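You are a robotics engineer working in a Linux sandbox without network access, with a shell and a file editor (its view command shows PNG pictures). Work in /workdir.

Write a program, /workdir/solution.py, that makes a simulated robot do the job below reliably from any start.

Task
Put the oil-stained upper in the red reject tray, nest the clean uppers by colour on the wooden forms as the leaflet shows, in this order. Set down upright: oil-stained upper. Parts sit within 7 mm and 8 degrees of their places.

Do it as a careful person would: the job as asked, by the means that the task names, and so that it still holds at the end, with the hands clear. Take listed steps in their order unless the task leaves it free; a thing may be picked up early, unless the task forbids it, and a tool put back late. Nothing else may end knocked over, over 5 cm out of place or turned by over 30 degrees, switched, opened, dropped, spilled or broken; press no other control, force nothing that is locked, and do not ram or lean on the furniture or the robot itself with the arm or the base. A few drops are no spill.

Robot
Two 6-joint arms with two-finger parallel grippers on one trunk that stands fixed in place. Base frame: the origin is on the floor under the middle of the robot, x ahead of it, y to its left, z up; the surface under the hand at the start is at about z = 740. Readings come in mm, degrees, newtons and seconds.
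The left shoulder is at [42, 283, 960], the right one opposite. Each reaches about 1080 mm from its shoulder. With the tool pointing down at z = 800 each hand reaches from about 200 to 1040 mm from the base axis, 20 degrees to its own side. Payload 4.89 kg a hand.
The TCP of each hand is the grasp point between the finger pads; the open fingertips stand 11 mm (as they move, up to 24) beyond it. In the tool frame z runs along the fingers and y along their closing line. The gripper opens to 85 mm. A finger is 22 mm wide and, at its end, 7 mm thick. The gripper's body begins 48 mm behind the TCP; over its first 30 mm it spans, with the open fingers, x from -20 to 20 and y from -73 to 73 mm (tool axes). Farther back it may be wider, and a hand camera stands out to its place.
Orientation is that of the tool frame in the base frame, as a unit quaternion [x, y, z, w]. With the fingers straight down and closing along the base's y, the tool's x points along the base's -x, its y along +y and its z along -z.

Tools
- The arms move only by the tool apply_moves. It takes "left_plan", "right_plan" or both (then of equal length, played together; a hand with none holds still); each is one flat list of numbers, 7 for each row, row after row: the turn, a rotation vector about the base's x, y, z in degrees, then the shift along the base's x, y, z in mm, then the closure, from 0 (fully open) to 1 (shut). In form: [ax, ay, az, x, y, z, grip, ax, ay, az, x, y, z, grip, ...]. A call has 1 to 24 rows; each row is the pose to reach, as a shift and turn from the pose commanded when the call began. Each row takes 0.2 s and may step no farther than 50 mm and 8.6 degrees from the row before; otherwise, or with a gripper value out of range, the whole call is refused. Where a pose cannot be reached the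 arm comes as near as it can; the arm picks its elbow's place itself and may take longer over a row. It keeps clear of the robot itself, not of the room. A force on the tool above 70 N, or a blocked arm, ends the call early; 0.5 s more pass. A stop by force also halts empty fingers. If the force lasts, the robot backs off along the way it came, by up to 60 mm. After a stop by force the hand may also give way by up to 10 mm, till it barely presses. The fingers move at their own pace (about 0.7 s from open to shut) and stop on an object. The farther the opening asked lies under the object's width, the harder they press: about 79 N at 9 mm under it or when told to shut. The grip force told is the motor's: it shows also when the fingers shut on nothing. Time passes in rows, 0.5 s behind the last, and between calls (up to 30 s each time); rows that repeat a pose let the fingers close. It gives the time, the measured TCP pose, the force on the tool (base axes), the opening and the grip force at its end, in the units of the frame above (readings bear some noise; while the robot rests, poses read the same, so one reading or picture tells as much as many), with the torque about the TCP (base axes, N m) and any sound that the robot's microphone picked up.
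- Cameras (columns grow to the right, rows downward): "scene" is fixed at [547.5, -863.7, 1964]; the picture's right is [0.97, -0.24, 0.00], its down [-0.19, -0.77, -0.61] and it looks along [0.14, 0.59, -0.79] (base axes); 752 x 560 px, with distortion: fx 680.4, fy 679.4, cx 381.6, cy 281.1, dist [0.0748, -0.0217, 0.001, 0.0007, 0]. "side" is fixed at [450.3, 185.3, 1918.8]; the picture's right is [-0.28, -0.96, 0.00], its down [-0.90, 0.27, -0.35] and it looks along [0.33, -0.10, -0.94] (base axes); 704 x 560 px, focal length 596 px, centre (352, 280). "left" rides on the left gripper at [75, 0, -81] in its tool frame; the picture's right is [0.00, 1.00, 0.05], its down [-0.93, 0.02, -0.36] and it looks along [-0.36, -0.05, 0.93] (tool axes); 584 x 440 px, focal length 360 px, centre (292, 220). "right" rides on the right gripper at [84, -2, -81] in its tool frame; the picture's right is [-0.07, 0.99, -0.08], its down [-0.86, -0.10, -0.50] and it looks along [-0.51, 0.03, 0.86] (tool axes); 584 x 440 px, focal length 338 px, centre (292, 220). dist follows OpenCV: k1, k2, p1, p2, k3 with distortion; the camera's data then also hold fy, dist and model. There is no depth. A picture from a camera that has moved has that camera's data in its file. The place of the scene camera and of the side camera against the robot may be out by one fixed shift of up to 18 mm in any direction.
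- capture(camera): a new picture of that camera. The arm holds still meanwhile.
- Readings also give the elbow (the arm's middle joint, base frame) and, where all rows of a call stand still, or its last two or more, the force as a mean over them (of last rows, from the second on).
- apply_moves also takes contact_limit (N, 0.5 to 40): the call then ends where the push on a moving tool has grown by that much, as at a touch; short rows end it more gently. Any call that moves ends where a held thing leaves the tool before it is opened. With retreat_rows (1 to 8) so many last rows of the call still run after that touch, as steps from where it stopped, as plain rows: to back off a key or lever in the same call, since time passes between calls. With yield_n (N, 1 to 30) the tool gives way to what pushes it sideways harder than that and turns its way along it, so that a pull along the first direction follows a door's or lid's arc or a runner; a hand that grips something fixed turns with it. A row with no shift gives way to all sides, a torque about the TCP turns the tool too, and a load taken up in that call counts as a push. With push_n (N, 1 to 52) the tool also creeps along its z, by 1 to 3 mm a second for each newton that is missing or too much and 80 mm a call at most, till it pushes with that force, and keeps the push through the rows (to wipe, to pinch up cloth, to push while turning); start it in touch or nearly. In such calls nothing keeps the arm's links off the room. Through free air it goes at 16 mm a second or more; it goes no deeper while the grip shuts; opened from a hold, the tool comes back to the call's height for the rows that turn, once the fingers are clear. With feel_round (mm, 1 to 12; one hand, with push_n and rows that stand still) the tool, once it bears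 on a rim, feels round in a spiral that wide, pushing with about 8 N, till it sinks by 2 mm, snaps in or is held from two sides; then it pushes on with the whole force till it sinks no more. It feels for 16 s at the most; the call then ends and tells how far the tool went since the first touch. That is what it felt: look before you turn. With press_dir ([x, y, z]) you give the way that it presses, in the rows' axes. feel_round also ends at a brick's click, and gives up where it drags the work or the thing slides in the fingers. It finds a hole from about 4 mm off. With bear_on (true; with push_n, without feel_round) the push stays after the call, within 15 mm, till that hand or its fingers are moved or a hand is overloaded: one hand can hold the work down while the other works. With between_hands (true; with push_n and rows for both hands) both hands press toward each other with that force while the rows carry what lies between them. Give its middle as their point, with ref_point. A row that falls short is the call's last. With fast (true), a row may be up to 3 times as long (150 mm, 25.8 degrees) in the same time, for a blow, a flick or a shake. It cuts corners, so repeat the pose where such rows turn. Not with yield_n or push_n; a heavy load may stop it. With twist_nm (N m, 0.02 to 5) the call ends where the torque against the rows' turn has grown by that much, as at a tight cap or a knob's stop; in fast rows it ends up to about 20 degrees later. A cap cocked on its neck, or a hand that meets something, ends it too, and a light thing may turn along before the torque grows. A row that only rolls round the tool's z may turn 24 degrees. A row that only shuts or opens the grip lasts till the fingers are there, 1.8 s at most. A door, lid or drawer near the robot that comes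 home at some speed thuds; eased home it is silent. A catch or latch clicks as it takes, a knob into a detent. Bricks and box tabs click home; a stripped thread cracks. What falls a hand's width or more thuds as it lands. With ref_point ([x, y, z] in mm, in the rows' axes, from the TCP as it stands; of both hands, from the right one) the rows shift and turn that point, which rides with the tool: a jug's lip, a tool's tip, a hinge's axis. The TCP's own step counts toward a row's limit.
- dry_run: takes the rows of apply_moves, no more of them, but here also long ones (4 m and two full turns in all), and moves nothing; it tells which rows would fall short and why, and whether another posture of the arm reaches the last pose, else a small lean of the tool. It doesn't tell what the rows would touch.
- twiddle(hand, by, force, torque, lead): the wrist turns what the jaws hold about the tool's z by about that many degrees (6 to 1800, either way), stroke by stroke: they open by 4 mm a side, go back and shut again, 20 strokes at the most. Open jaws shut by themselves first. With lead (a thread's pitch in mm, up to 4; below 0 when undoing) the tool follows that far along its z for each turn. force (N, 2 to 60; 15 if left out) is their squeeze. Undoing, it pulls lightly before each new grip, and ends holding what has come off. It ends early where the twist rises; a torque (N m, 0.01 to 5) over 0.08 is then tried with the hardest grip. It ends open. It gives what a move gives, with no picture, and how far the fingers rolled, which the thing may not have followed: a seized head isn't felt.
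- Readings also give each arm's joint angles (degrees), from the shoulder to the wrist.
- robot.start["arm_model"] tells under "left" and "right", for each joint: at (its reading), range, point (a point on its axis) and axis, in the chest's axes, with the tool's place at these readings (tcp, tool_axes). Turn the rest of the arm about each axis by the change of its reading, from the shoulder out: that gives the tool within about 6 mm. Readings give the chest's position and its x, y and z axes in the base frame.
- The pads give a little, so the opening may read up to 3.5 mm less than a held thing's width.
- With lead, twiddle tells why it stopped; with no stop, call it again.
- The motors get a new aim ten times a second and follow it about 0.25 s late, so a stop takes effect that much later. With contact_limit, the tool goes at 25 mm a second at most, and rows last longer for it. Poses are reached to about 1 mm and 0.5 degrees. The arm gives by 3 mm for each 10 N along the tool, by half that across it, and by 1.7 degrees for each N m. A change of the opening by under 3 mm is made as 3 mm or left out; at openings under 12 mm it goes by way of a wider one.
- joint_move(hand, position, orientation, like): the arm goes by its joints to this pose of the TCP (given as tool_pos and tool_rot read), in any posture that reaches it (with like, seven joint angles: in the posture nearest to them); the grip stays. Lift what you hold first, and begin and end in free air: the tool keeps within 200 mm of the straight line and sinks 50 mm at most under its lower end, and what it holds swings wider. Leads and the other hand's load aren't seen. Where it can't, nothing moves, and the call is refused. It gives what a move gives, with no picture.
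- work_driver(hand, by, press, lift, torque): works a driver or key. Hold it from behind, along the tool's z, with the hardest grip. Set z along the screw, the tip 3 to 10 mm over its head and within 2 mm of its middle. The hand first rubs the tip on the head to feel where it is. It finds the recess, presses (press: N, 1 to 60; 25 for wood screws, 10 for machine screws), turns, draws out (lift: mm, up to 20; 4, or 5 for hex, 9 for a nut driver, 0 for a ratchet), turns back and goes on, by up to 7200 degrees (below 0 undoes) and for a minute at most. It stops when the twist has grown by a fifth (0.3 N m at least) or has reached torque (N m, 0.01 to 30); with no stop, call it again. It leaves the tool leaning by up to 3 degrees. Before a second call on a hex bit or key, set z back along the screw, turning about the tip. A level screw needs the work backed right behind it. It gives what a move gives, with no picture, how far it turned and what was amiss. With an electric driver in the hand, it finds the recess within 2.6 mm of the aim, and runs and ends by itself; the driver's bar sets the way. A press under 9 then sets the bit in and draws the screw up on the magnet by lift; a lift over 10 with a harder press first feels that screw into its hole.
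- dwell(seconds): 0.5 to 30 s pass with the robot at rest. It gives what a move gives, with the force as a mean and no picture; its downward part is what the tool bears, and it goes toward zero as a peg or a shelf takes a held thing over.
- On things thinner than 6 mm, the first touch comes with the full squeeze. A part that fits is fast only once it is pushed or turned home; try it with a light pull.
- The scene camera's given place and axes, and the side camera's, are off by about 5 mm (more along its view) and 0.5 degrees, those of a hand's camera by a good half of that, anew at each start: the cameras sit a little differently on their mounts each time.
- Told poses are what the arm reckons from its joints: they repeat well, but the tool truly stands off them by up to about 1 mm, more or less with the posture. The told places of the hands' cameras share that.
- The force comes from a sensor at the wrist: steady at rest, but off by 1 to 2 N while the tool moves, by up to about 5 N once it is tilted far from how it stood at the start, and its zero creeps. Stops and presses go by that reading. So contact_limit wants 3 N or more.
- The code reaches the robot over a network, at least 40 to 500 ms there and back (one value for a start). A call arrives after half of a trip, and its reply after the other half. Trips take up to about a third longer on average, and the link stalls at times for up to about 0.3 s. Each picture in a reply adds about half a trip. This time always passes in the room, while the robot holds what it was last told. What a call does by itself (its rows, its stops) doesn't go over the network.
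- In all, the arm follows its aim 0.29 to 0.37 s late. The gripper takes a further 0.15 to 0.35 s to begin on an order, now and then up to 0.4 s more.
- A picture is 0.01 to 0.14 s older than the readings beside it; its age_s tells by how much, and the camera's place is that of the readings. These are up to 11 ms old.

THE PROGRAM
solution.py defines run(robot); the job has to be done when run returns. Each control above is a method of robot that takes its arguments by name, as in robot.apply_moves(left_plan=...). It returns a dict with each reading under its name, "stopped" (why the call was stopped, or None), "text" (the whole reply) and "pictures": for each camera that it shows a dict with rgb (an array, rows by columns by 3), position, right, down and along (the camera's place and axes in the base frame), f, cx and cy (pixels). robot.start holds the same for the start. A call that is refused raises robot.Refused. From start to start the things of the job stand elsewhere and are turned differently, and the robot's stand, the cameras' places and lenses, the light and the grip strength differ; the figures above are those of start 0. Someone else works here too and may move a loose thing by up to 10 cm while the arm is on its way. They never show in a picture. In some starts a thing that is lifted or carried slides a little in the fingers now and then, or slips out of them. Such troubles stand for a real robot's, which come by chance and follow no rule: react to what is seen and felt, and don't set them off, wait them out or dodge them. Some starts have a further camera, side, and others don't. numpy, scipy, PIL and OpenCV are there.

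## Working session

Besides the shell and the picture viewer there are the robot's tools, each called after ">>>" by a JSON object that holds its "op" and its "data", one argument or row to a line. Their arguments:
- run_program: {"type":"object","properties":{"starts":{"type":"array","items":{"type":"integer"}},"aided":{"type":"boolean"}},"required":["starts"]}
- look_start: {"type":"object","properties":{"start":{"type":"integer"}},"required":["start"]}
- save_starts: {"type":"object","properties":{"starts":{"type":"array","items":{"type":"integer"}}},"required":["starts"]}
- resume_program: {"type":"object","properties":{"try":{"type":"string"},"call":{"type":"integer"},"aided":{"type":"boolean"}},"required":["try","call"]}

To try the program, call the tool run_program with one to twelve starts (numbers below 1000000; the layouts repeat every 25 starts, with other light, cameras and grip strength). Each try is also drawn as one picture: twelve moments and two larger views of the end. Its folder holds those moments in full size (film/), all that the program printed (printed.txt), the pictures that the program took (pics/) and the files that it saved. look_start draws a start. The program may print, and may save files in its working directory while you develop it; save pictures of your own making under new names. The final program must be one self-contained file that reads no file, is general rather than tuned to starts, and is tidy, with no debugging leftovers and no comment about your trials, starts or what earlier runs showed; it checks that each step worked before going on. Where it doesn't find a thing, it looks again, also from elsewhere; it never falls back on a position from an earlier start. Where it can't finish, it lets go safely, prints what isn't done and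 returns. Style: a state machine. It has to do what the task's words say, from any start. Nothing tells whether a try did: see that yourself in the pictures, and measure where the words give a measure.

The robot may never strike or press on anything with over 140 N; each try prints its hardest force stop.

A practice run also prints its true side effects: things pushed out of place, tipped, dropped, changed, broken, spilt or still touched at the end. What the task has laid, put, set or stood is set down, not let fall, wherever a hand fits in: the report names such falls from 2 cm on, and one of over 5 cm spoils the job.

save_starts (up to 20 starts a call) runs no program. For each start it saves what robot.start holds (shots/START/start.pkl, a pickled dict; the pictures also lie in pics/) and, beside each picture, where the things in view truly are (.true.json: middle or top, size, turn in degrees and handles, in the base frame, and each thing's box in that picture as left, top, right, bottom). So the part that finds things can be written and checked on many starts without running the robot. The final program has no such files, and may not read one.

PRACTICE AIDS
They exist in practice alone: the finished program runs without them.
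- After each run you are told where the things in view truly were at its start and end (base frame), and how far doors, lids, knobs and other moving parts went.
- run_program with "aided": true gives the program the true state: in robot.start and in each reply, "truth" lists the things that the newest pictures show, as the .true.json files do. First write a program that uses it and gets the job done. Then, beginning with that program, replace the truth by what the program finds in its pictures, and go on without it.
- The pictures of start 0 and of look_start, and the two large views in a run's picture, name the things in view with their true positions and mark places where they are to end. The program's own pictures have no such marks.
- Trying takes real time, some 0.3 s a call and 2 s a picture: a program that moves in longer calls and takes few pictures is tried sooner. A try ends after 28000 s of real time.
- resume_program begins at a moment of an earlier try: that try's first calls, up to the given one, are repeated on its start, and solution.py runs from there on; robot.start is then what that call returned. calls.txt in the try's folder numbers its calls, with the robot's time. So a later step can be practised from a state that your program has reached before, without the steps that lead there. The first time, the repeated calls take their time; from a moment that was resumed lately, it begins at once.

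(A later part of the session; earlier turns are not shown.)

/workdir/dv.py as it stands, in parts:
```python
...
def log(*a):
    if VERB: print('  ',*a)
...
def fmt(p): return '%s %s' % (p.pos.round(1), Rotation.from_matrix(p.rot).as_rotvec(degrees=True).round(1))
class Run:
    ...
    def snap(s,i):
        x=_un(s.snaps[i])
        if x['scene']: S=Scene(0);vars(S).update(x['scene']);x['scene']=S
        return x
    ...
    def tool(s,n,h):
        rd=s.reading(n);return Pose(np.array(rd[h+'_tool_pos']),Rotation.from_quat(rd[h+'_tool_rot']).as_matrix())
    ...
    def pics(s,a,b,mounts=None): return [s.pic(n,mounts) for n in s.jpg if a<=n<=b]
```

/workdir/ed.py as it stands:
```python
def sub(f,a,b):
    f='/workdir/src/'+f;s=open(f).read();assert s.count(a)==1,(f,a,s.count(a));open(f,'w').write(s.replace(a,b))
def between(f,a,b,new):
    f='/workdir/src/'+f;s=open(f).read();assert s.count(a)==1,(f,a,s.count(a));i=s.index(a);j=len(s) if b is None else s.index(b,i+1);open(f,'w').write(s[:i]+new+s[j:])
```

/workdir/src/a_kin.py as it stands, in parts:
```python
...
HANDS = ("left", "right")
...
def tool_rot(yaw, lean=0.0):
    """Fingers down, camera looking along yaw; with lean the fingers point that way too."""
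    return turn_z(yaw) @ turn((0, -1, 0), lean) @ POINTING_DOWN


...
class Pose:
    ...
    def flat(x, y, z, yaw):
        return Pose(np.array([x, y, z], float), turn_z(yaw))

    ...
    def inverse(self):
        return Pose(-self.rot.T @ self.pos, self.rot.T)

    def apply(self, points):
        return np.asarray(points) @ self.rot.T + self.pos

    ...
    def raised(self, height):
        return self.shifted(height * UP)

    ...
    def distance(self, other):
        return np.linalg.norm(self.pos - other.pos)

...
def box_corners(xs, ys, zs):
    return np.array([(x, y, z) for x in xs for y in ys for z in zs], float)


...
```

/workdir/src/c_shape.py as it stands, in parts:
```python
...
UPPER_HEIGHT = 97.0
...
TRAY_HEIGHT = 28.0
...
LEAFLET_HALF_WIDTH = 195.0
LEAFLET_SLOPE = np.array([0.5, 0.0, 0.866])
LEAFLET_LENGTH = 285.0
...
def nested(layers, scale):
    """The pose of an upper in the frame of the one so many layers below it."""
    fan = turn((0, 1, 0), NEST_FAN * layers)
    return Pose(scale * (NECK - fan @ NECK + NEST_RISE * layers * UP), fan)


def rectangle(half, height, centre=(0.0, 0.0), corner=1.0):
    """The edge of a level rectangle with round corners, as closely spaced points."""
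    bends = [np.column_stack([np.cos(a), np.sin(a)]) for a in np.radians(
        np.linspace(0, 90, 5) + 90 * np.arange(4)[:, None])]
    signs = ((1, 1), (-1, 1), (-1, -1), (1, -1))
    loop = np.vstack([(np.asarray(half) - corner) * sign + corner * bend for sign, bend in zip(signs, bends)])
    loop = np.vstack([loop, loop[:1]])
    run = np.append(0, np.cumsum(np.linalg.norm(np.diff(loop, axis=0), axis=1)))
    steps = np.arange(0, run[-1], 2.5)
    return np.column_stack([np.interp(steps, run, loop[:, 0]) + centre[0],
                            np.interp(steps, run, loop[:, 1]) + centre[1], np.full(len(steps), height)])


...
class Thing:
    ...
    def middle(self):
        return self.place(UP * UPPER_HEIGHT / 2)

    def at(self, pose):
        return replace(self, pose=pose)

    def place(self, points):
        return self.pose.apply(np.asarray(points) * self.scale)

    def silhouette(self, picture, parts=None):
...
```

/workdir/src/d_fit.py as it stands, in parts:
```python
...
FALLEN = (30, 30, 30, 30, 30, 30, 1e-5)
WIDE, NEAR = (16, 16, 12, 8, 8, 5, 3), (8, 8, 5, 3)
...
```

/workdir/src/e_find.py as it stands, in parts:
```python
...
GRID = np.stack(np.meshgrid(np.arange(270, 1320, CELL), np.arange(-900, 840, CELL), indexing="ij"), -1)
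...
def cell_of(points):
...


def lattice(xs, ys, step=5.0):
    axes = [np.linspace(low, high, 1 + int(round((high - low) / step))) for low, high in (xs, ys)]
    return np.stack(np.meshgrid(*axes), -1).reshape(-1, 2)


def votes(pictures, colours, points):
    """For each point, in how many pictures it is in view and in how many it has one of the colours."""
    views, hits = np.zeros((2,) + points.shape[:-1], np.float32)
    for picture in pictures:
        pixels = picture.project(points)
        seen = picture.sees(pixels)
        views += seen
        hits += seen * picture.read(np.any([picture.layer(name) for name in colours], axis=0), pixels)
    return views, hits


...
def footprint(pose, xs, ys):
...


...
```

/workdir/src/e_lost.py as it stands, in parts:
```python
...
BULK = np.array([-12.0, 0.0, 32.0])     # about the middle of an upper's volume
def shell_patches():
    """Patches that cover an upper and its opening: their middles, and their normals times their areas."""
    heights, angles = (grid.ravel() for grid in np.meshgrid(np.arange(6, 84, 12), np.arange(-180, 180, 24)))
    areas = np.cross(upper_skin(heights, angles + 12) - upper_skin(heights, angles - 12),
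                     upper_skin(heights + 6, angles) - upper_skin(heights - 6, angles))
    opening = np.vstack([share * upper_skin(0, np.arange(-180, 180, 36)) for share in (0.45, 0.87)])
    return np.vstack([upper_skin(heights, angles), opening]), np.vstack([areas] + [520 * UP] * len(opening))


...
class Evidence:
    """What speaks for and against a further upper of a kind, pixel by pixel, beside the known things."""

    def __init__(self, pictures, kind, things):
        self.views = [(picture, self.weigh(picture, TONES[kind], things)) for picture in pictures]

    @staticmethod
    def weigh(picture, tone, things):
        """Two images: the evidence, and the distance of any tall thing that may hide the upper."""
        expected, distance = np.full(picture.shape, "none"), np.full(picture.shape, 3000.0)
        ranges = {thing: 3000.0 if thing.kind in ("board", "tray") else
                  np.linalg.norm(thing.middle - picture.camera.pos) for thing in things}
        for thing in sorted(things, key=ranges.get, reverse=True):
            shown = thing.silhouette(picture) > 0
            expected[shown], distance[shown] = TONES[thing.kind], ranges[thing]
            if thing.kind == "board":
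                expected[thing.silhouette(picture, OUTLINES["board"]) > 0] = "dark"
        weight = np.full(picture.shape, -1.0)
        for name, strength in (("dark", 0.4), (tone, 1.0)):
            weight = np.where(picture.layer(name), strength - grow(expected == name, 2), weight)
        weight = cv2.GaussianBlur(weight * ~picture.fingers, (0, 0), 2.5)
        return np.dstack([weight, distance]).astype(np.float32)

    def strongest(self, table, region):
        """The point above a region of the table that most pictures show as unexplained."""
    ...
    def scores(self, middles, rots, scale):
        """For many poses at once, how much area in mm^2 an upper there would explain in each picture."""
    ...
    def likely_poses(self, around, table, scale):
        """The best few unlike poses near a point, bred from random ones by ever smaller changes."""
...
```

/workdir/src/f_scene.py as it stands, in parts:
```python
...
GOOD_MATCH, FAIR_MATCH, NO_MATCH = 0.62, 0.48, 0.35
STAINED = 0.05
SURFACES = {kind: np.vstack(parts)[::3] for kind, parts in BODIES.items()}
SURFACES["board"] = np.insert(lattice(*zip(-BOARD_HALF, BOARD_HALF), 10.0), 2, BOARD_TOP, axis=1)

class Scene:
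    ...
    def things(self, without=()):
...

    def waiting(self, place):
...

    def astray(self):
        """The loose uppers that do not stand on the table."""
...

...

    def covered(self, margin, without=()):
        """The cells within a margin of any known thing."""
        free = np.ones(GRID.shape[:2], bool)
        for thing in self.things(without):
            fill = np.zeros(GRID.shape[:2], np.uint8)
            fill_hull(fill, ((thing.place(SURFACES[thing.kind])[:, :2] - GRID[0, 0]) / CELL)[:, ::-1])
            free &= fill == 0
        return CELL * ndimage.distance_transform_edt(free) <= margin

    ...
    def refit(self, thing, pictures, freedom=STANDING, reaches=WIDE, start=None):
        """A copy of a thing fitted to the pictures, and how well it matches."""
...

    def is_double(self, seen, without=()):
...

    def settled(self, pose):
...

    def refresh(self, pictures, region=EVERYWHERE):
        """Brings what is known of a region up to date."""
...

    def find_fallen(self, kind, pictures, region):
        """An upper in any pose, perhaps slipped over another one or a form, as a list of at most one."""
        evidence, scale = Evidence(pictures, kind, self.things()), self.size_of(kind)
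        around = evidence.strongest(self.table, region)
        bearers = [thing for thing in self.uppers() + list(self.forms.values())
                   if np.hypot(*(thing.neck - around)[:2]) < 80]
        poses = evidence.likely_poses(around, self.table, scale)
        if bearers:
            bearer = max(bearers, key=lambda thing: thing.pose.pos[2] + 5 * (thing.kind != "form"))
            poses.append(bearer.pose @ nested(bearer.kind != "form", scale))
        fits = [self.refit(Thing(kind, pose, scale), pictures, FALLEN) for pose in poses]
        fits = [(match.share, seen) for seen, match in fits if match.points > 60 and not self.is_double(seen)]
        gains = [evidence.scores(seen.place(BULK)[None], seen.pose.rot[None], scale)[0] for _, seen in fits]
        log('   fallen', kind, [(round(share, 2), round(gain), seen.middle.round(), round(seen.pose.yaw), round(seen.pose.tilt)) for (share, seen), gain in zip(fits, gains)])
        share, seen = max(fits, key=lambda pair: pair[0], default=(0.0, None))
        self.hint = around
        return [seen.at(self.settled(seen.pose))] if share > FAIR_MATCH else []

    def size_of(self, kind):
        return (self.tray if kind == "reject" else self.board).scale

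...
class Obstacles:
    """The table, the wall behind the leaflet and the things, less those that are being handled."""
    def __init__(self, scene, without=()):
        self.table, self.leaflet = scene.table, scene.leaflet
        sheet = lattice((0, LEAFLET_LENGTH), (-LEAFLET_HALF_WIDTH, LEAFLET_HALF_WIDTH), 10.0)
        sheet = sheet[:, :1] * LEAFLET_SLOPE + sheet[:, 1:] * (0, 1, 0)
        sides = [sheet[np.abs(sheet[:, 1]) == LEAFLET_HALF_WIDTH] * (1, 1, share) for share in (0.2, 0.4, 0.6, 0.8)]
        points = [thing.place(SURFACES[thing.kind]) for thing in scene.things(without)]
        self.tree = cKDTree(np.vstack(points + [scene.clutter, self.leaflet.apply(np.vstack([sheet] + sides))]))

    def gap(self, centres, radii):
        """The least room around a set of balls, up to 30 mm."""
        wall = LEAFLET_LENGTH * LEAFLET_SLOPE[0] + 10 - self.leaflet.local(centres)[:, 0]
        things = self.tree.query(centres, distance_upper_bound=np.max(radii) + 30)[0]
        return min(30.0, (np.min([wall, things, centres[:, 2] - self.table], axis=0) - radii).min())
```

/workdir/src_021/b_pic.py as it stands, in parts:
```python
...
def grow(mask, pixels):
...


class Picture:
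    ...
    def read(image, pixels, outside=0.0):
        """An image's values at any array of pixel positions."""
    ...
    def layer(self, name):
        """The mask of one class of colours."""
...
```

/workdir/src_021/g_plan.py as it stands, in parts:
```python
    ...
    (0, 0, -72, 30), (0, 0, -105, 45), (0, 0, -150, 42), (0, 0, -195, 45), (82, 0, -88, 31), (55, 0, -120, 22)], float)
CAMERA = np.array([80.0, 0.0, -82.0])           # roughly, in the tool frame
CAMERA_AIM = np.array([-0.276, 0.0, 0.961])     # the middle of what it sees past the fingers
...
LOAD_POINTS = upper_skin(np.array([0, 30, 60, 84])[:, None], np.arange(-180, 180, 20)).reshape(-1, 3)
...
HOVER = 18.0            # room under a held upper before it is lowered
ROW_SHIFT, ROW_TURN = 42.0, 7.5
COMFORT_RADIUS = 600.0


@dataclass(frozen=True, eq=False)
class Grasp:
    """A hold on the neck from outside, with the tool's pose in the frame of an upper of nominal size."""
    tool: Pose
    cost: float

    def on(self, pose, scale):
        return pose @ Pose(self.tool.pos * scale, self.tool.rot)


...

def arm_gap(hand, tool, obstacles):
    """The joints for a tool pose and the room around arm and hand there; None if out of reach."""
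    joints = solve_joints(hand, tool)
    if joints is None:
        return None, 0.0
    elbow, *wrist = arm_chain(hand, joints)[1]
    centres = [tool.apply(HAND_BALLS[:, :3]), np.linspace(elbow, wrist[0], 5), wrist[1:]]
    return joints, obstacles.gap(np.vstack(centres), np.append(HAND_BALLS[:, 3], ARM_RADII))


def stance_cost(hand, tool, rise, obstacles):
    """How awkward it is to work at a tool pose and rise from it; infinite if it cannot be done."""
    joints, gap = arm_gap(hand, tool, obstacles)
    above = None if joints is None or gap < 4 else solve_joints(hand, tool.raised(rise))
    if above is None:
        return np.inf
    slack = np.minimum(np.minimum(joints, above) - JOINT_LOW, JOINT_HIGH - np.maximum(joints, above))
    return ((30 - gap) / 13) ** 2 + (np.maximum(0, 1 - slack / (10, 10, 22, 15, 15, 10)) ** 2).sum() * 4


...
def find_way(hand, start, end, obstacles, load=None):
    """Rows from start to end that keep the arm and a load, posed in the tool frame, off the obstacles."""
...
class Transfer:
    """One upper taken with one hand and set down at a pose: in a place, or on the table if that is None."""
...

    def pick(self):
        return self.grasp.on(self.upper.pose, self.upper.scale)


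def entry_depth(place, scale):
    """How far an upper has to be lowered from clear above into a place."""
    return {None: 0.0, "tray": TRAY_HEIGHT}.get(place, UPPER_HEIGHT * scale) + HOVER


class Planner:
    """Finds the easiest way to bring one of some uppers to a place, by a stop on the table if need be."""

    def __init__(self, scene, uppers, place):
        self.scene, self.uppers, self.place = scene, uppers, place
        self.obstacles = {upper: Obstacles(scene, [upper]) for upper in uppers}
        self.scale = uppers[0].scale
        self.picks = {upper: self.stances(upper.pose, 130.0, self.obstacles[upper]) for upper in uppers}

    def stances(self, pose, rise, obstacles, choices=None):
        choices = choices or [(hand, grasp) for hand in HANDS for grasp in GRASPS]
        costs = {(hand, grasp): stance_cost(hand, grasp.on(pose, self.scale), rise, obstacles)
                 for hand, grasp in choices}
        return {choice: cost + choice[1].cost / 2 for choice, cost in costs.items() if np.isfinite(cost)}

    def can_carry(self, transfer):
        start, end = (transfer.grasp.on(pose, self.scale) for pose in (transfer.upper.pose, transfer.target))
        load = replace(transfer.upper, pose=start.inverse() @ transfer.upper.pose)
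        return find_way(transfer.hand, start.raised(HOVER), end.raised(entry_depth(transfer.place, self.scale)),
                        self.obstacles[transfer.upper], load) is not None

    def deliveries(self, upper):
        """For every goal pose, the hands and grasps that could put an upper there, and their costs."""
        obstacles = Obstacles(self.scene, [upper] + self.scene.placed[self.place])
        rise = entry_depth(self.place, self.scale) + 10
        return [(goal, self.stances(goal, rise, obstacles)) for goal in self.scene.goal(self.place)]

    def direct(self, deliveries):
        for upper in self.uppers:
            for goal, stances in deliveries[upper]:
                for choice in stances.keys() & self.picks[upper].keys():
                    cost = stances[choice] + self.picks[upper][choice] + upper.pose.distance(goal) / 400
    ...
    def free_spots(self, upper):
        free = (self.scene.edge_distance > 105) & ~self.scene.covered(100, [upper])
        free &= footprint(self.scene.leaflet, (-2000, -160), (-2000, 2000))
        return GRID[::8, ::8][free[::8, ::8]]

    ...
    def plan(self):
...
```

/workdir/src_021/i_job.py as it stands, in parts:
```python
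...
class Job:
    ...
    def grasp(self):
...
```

View /tmp/a.png

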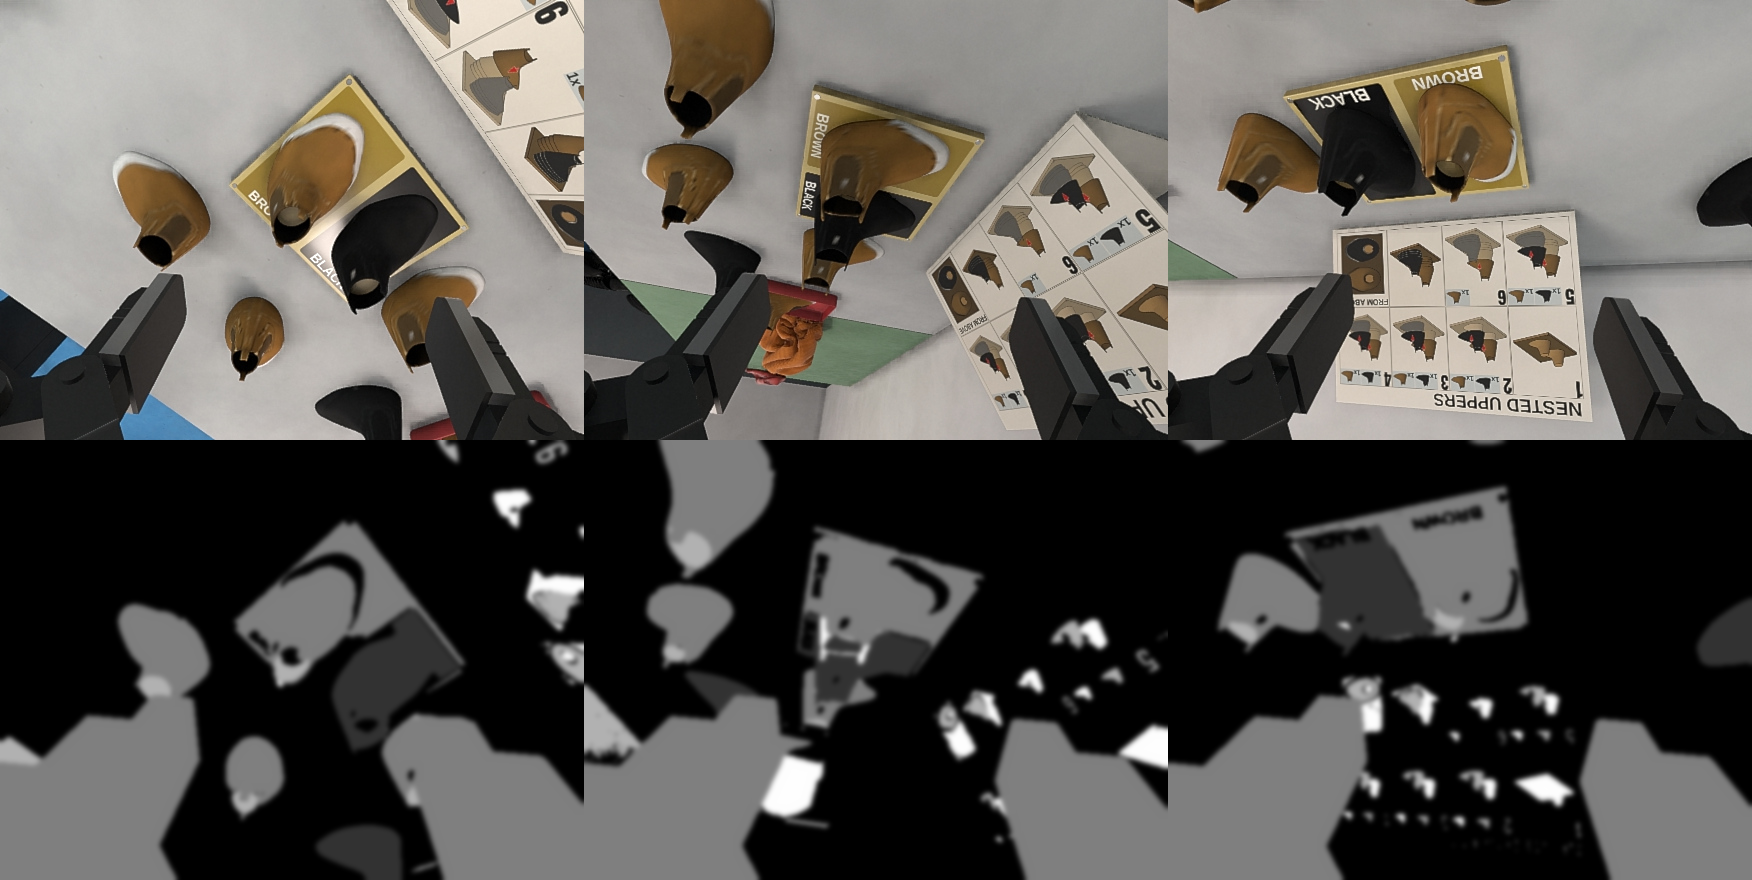

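```bash
cd /workdir && cat > w.py <<'E'
from ed import *
sub('e_lost.py','''    areas = np.cross(''','''    leather = (heights > 10) | (np.abs(angles) > 65)
    heights, angles = heights[leather], angles[leather]
    areas = np.cross(''')
sub('e_lost.py','''kind, things):
        self.views = [(picture, self.weigh(picture, TONES[kind], things)) for''','''kind, things, leaflet):
        self.views = [(picture, self.weigh(picture, TONES[kind], things, leaflet)) for''')
sub('e_lost.py','def weigh(picture, tone, things):','def weigh(picture, tone, things, leaflet):')
sub('e_lost.py','''        weight = np.full(picture.shape, -1.0)
        for name, strength in (("dark", 0.4), (tone, 1.0)):
            weight = np.where(picture.layer(name), strength - grow(expected == name, 2), weight)
''','''        unprinted = ~grow(picture.silhouette([leaflet.apply(LEAFLET_SHEET)]), 3)
        weight = np.full(picture.shape, -1.0)
        for name, strength in (("dark", 0.4 * (expected != "warm")), (tone, 1.0)):
            weight = np.where(picture.layer(name), (strength - grow(expected == name, 2)) * unprinted, weight)
''')
s=open('src/e_find.py').read();i=s.index('def lattice');j=s.index('def votes');c=s[i:j];open('src/e_find.py','w').write(s[:i]+s[j:])
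sub('c_shape.py','def rectangle(',c+'def rectangle(')
sub('c_shape.py','''TONES = ''','''LEAFLET_SHEET = lattice((0, LEAFLET_LENGTH), (-LEAFLET_HALF_WIDTH, LEAFLET_HALF_WIDTH), 10.0) @ np.array(
    [LEAFLET_SLOPE, (0, 1, 0)])
TONES = ''')
between('f_scene.py','        sheet = lattice((0, LEAFLET','    def gap(','''        borders = LEAFLET_SHEET[np.abs(LEAFLET_SHEET[:, 1]) == LEAFLET_HALF_WIDTH]
        stand = np.vstack([LEAFLET_SHEET] + [borders * (1, 1, share) for share in (0.2, 0.4, 0.6, 0.8)])
        points = [thing.place(SURFACES[thing.kind]) for thing in scene.things(without)]
        self.tree = cKDTree(np.vstack(points + [scene.clutter, self.leaflet.apply(stand)]))

''')
between('f_scene.py','    def find_fallen(','    def size_of','''    def find_fallen(self, kind, pictures, region):
        """An upper in any pose, perhaps slipped over another one or a form, as a list of at most one."""
        evidence, scale = Evidence(pictures, kind, self.things(), self.leaflet), self.size_of(kind)
        self.hint = evidence.strongest(self.table, region)
        seats = [upper.pose @ nested(1, scale) for upper in self.loose + self.placed["tray"]]
        seats += [self.goal(colour)[0] @ Pose.flat(0, 0, 0, yaw) for colour in self.forms for yaw in (-14, 0, 14)]
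        poses = evidence.likely_poses(self.hint, self.table, scale)
        merits = {}
        for pose in poses + [seat for seat in seats if region[cell_of(seat.pos)]]:
            seen, match = self.refit(Thing(kind, pose, scale), pictures, FALLEN)
            seen, match = self.refit(seen, pictures, FALLEN, NEAR)
            gain = evidence.scores(seen.place([BULK]), seen.pose.rot[None], scale)[0]
            log('   fallen', kind, match, round(gain), seen.middle.round(), round(seen.pose.yaw), round(seen.pose.tilt), self.is_double(seen))
            if match.points > 60 and match.share > FAIR_MATCH and gain > LEAST_GAIN and not self.is_double(seen):
                merits[seen.at(self.settled(seen.pose))] = match.share + gain / 8000
        return sorted(merits, key=merits.get)[-1:]

''')
sub('f_scene.py','STAINED = 0.05\n','STAINED = 0.05\nLEAST_GAIN = -300\n')

# planner
between('g_plan.py','''    """A hold on the neck from outside''','''def arm_gap''','''    """A hold on the neck from outside: the tool's axes in the upper's frame, and how far short it stays."""
    rot: np.ndarray
    short: float
    cost: float

    def on(self, upper):
        rot = upper.pose.rot @ self.rot
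        return Pose(upper.neck - self.short * rot[:, 2], rot)


def neck_grasps(leans):
    """Grasps from the toe, the heel and the sides, for pairs of a lean and a shortfall."""
    return [Grasp(tool_rot(facing + skew, sign * lean), short,
                  (lean / 30) ** 2 + (skew / 22) ** 2 + short / 2 + penalty + max(sign * lean, 0) / 40)
            for facing, penalty in ((180, 0.0), (0, 0.7), (90, 8.0), (-90, 8.0))
            for skew in (0, -15, 15, -30, 30) for lean, short in leans for sign in ((-1, 1) if lean else (1,))]


GRASPS = neck_grasps([(0, 0), (15, 0), (30, 0), (45, 0), (55, 0), (50, 8), (50, 15), (60, 8), (60, 15)])
GRASPS_IF_LYING = GRASPS + neck_grasps([(lean, short) for lean in (70, 80, 95, 110, 125) for short in (2, 9)])


''')
sub('g_plan.py','''    if above is None:
        return np.inf
''','''    if above is None or tool.apply(CLOSING_TIPS)[:, 2].min() < obstacles.table + 3:
        return np.inf
''')
sub('g_plan.py','''CAMERA = np''','''CLOSING_TIPS = box_corners((-11, 11), (-30, 30), (21,))
CAMERA = np''')
sub('g_plan.py','''COMFORT_RADIUS = 600.0
''','''COMFORT_RADIUS = 600.0
STOP_COST = 6.0         # of setting an upper down and taking it anew
AWKWARD = 9.0           # the cost above which such a stop is considered
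''')
between('g_plan.py','''    def pick(self):''',None,'''    def pick(self):
        return self.grasp.on(self.upper)

    def entry(self):
        """How far the upper has to be lowered from clear above."""
        return entry_depth(self.place, self.upper.scale)


def entry_depth(place, scale):
    return {None: 0.0, "tray": TRAY_HEIGHT}.get(place, UPPER_HEIGHT) * scale + HOVER


def stances(upper, rise, obstacles, choices):
    """Those choices of a hand and a grasp that can work on an upper as it is posed, with their costs."""
    costs = {(hand, grasp): stance_cost(hand, grasp.on(upper), rise, obstacles) for hand, grasp in choices}
    return {choice: cost + choice[1].cost / 2 for choice, cost in costs.items() if np.isfinite(cost)}


def cheapest(costs, each):
    """The cheapest few choices for each hand."""
    ranked = sorted(costs, key=costs.get)
    return [choice for hand in HANDS for choice in [choice for choice in ranked if choice[0] == hand][:each]]


class Options:
    """The transfers that bring one upper on toward a place, or upright onto the table, with their costs."""

    def __init__(self, scene, upper, place):
        self.scene, self.upper, self.place = scene, upper, place
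        self.obstacles = Obstacles(scene, [upper])
        self.lying = upper.pose.tilt > 50
        self.choices = [(hand, grasp) for hand in HANDS for grasp in (GRASPS_IF_LYING if self.lying else GRASPS)]
        self.picks = {} if scene.on_top_of(upper) else stances(upper, 130.0, self.obstacles, self.choices)

    def free_spots(self, toward, count):
        """Spots on the table with room all round, as nearly as can be on the way to a point."""
        free = (self.scene.edge_distance > 105) & ~self.scene.covered(100, [self.upper] * self.upper.stands_alone)
        free &= footprint(self.scene.leaflet, (-2000, -160), (-2000, 2000))
        spots = GRID[::8, ::8][free[::8, ::8]]
        detours = sum(np.linalg.norm(spots - point[:2], axis=1) for point in (self.upper.pose.pos, toward))
        return [(spots[index], detours[index] / 400) for index in np.argsort(detours)[:count]]

    def endings(self, choices):
        """Poses in which the upper may end, each with the choices that can set it there."""
        if self.place is None:
            goals = [Pose.flat(*spot, self.scene.table, yaw) for spot, _ in self.free_spots(self.upper.pose.pos, 60)[::3]
                     for yaw in range(0, 360, 45)]
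            obstacles = self.obstacles
        else:
            goals = [goal for goal in self.scene.goal(self.place) if not self.scene.on_top_of(self.upper, goal)]
            obstacles = Obstacles(self.scene, [self.upper] + self.scene.placed[self.place])
        rise = entry_depth(self.place, self.upper.scale) + 40 * (self.place is None) + 10
        return [(goal, stances(self.upper.at(goal), rise, obstacles, choices)) for goal in goals]

    def direct(self):
        for goal, costs in self.endings(list(self.picks) if self.place else cheapest(self.picks, 12)):
            for choice, cost in costs.items():
                yield (self.picks[choice] + cost + self.upper.pose.distance(goal) / 400,
                       Transfer(self.upper, *choice, goal, self.place))

    def by_a_stop(self):
        """Transfers to a stop on the table from which another grasp or the other hand does better."""
        first = cheapest(self.picks, 4)
        for goal, last in self.endings(self.choices):
            for spot, detour in self.free_spots(goal.pos, 30):
                for yaw in goal.yaw + np.arange(0, 360, 45):
                    stop = self.upper.at(Pose.flat(*spot, self.scene.table, yaw))
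                    onward = stances(stop, 130.0, self.obstacles, cheapest(last, 4))
                    yield from self.stops_at(stop, first, [cost + last[choice] + detour for choice, cost in onward.items()])

    def turned_round(self):
        """Transfers that lay a lying upper where it can be taken so as to stand it up."""
        first = cheapest(self.picks, 4)
        raising = [(hand, grasp) for hand, grasp in self.choices if grasp.short == 9 and 0.1 < -grasp.rot[2, 2] < 0.4
                   and grasp.on(self.upper).rot[2, 2] < -0.75]
        lowest = (self.upper.place(LOAD_POINTS) - self.upper.pose.pos)[:, 2].min()
        for spot, detour in self.free_spots(self.upper.pose.pos, 60)[::3]:
            for yaw in range(0, 360, 45):
                centred = Pose((self.upper.pose.pos - self.upper.middle) * (1, 1, 0), self.upper.pose.rot)
                stop = self.upper.at(Pose.flat(*spot, self.scene.table - lowest, yaw) @ centred)
                onward = stances(stop, 130.0, self.obstacles, raising)
                yield from self.stops_at(stop, first, [cost + detour for cost in onward.values()])

    def stops_at(self, stop, choices, later_costs):
        for choice, cost in stances(stop, 60.0, self.obstacles, choices if later_costs else []).items():
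            yield STOP_COST + self.picks[choice] + cost + min(later_costs), Transfer(self.upper, *choice, stop.pose)

    def best(self, offers):
        for cost, transfer in sorted(offers, key=lambda offer: offer[0])[:40]:
            start, end = transfer.pick(), transfer.grasp.on(self.upper.at(transfer.target))
            load = self.upper.at(start.inverse() @ self.upper.pose)
            if find_way(transfer.hand, start.raised(HOVER), end.raised(transfer.entry()), self.obstacles, load):
                return cost, transfer
        return np.inf, None


def plan_transfer(scene, uppers, place):
    """The easiest transfer that brings one of some uppers on toward a place, or None."""
    options = [option for option in (Options(scene, upper, place) for upper in uppers) if option.picks]
    plans = [(np.inf, None)] + [option.best(option.direct()) for option in options]
    for index, option in enumerate(sorted(options, key=lambda option: min(option.picks.values()))):
        if min(cost for cost, _ in plans) < (AWKWARD if place and index == 0 else np.inf):
            break
        if place or option.lying:
            plans.append(option.best(option.by_a_stop() if place else option.turned_round()))
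    log('   costs', np.round([cost for cost, _ in plans[1:]], 1))
    return min(plans, key=lambda plan: plan[0])[1]


''')
sub('g_plan.py','''~self.scene.covered(100, [self.upper] * self.upper.stands_alone)''','''~self.scene.covered(100, () if may_hide_one else [self.upper])''')
sub('g_plan.py','''        free = (self.scene.edge_distance > 105)''','''        may_hide_one = self.upper in self.scene.astray()
        free = (self.scene.edge_distance > 105)''')
sub('f_scene.py','''    def covered(self''','''    def on_top_of(self, upper, pose=None):
        """The loose uppers in the way of lifting an upper straight up, or of lowering it to a pose."""
        own = upper.at(pose or upper.pose).place(SURFACES[upper.kind])
        columns = cKDTree(own[:, :2])

        def overhangs(points):
            gaps, nearest = columns.query(points[:, :2])
            return np.sum((gaps < 3) & (points[:, 2] > own[nearest, 2])) > max(5, np.sum(gaps < 3) / 2)

        return [other for other in self.loose if other is not upper and overhangs(other.place(SURFACES[other.kind]))]

    def covered(self''')
E
python w.py && cat > w.py <<'E'
from dv import *
import dv,time
R=Run('runs/018_start50')
x=R.snap(-1);S=x['scene'];S.tray.scale*=1.04;dv.VERB=True
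P=R.pics(107,x['n'])
t=time.time();S.refresh(P[:3],np.linalg.norm(GRID-x['trouble'][:2],axis=-1)<250);print(time.time()-t)
t=time.time();T=plan_transfer(S,S.astray(),'brown');print(T and (T.hand,fmt(T.target),T.place),time.time()-t)
t=time.time();T=plan_transfer(S,S.astray(),None);print(T and (T.hand,fmt(T.target),T.place),time.time()-t)
t=time.time();T=plan_transfer(S,S.waiting('black'),'black');print(T and (T.hand,fmt(T.target),T.place),time.time()-t)
print('bare');S=R.snap(-2)['scene'];S.loose.remove(S.waiting('brown')[-1]) if 0 else 0
print(S.find_fallen('brown',R.pics(96,102),np.linalg.norm(GRID-x['trouble'][:2],axis=-1)<250))
S=R.snap(0)['scene']
print(S.find_fallen('brown',R.pics(0,30),np.linalg.norm(GRID-x['trouble'][:2],axis=-1)<250))
E
python w.py
```

```text
      tray Match(share=0.625, points=32) [-1.6 -6.   0. ] [ 0.   0.  -1.8]
      loose brown [628. 150. 741.] Match(share=0.9789473684210527, points=190)
   cand [666. -12.] 0.4817201
   cand [606.  66.] 0.44247112
   cand [876. 366.] 0.4244309
   brown [663.05  -6.04 740.54] 77 [(0.0, 137), (0.0, 151)]
   brown [606.    66.   740.54] -110 [(0.0, 78), (0.0, 80), (0.0, 82)]
   black [876.   366.   740.54] 20 [(0.0, 101), (0.0, 114)]
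      stains []
      strongest [ 270.   -900.    760.54] 0.0
      likely [0. 0. 0. 0.]
      fallen brown Match(share=0.0, points=0) 0 [ 270. -919.  809.] 166 31 False
      fallen brown Match(share=0.0, points=0) 0 [ 274. -915.  805.] 138 23 False
      fallen brown Match(share=0.0, points=0) 0 [ 264. -917.  803.] 128 33 False
      fallen brown Match(share=0.0, points=0) 0 [ 271. -924.  804.] 176 39 False
      fallen brown Match(share=0.9779005524861878, points=181) -343 [627. 151. 789.] 104 0 True
      fallen brown Match(share=0.3652173913043478, points=115) -4507 [862. -10. 803.] 17 5 False
      fallen brown Match(share=0.43820224719101125, points=89) -4515 [860.  -6. 801.] 27 4 True
      fallen brown Match(share=0.3925233644859813, points=107) -4552 [860.  -5. 801.] 30 4 False
      fallen brown Match(share=0.9213483146067416, points=89) -650 [822. 103. 801.] 29 0 False
      fallen brown Match(share=0.9425287356321839, points=87) -651 [822. 103. 800.] 29 0 False
      fallen brown Match(share=0.9411764705882353, points=85) -654 [822. 103. 800.] 29 1 False
      stains []
2.918473958969116
      costs []
None 0.00020051002502441406
      costs []
None 0.00013875961303710938
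      costs [2.3 2.3 2.7]
('left', '[855.7 -11.5 763.4] [-0.3  2.4 14.9]', 'black') 0.5729906558990479
bare
      strongest [ 270.   -900.    760.54] 0.0
      likely [1196. 1196. 1196. 1196.]
      fallen brown Match(share=0.0, points=33) 1196 [ 344. -976.  798.] -12 103 False
      fallen brown Match(share=0.0, points=32) 1195 [ 357. -933.  817.] -18 82 False
      fallen brown Match(share=0.0, points=33) 1195 [ 367. -901.  829.] -164 75 False
      fallen brown Match(share=0.0, points=34) 1195 [ 353. -948.  799.] 15 103 False
      fallen brown Match(share=0.9583333333333334, points=72) -44 [629. 151. 789.] 101 1 True
      fallen brown Match(share=0.848605577689243, points=251) -275 [843. 219. 789.] -179 1 True
      fallen brown Match(share=0.52, points=75) -2015 [869.  11. 817.] 17 6 False
      fallen brown Match(share=0.6111111111111112, points=90) -2098 [872.  15. 820.] 16 7 False
      fallen brown Match(share=0.6, points=90) -2099 [869.  13. 817.] 20 7 False
      fallen brown Match(share=0.15789473684210525, points=171) -400 [811.  99. 807.] 18 15 False
      fallen brown Match(share=0.16025641025641027, points=156) -480 [811. 111. 823.] 19 17 False
      fallen brown Match(share=0.23618090452261306, points=199) -334 [834. 116. 818.] 32 12 False
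[]
      strongest [ 270.   -900.    760.54] 0.0
      likely [207. 196. 183. 178.]
      fallen brown Match(share=0.2804878048780488, points=82) 135 [ 304. -956.  804.] 11 57 False
      fallen brown Match(share=0.26506024096385544, points=83) 141 [ 296. -972.  783.] 27 47 False
      fallen brown Match(share=0.24561403508771928, points=57) 120 [ 281. -972.  799.] 72 42 False
      fallen brown Match(share=0.19230769230769232, points=52) 189 [  277. -1017.   781.] 5 86 False
      fallen brown Match(share=0.9949622166246851, points=397) -417 [627. 151. 789.] 103 0 True
      fallen brown Match(share=0.9734513274336283, points=452) -462 [844. 218. 789.] -178 1 True
      fallen brown Match(share=0.30196078431372547, points=255) -1245 [873.  -8. 781.] -9 16 False
      fallen brown Match(share=0.21634615384615385, points=208) -1252 [870.  -8. 780.] 15 15 False
      fallen brown Match(share=0.21575342465753425, points=292) -1330 [875.  -3. 787.] 43 10 False
      fallen brown Match(share=0.27564102564102566, points=312) -65 [849. 106. 782.] -8 13 False
      fallen brown Match(share=0.17921146953405018, points=279) -49 [847. 103. 782.] 6 12 False
      fallen brown Match(share=0.2962962962962963, points=324) -74 [853. 109. 789.] 53 6 False
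[]
```

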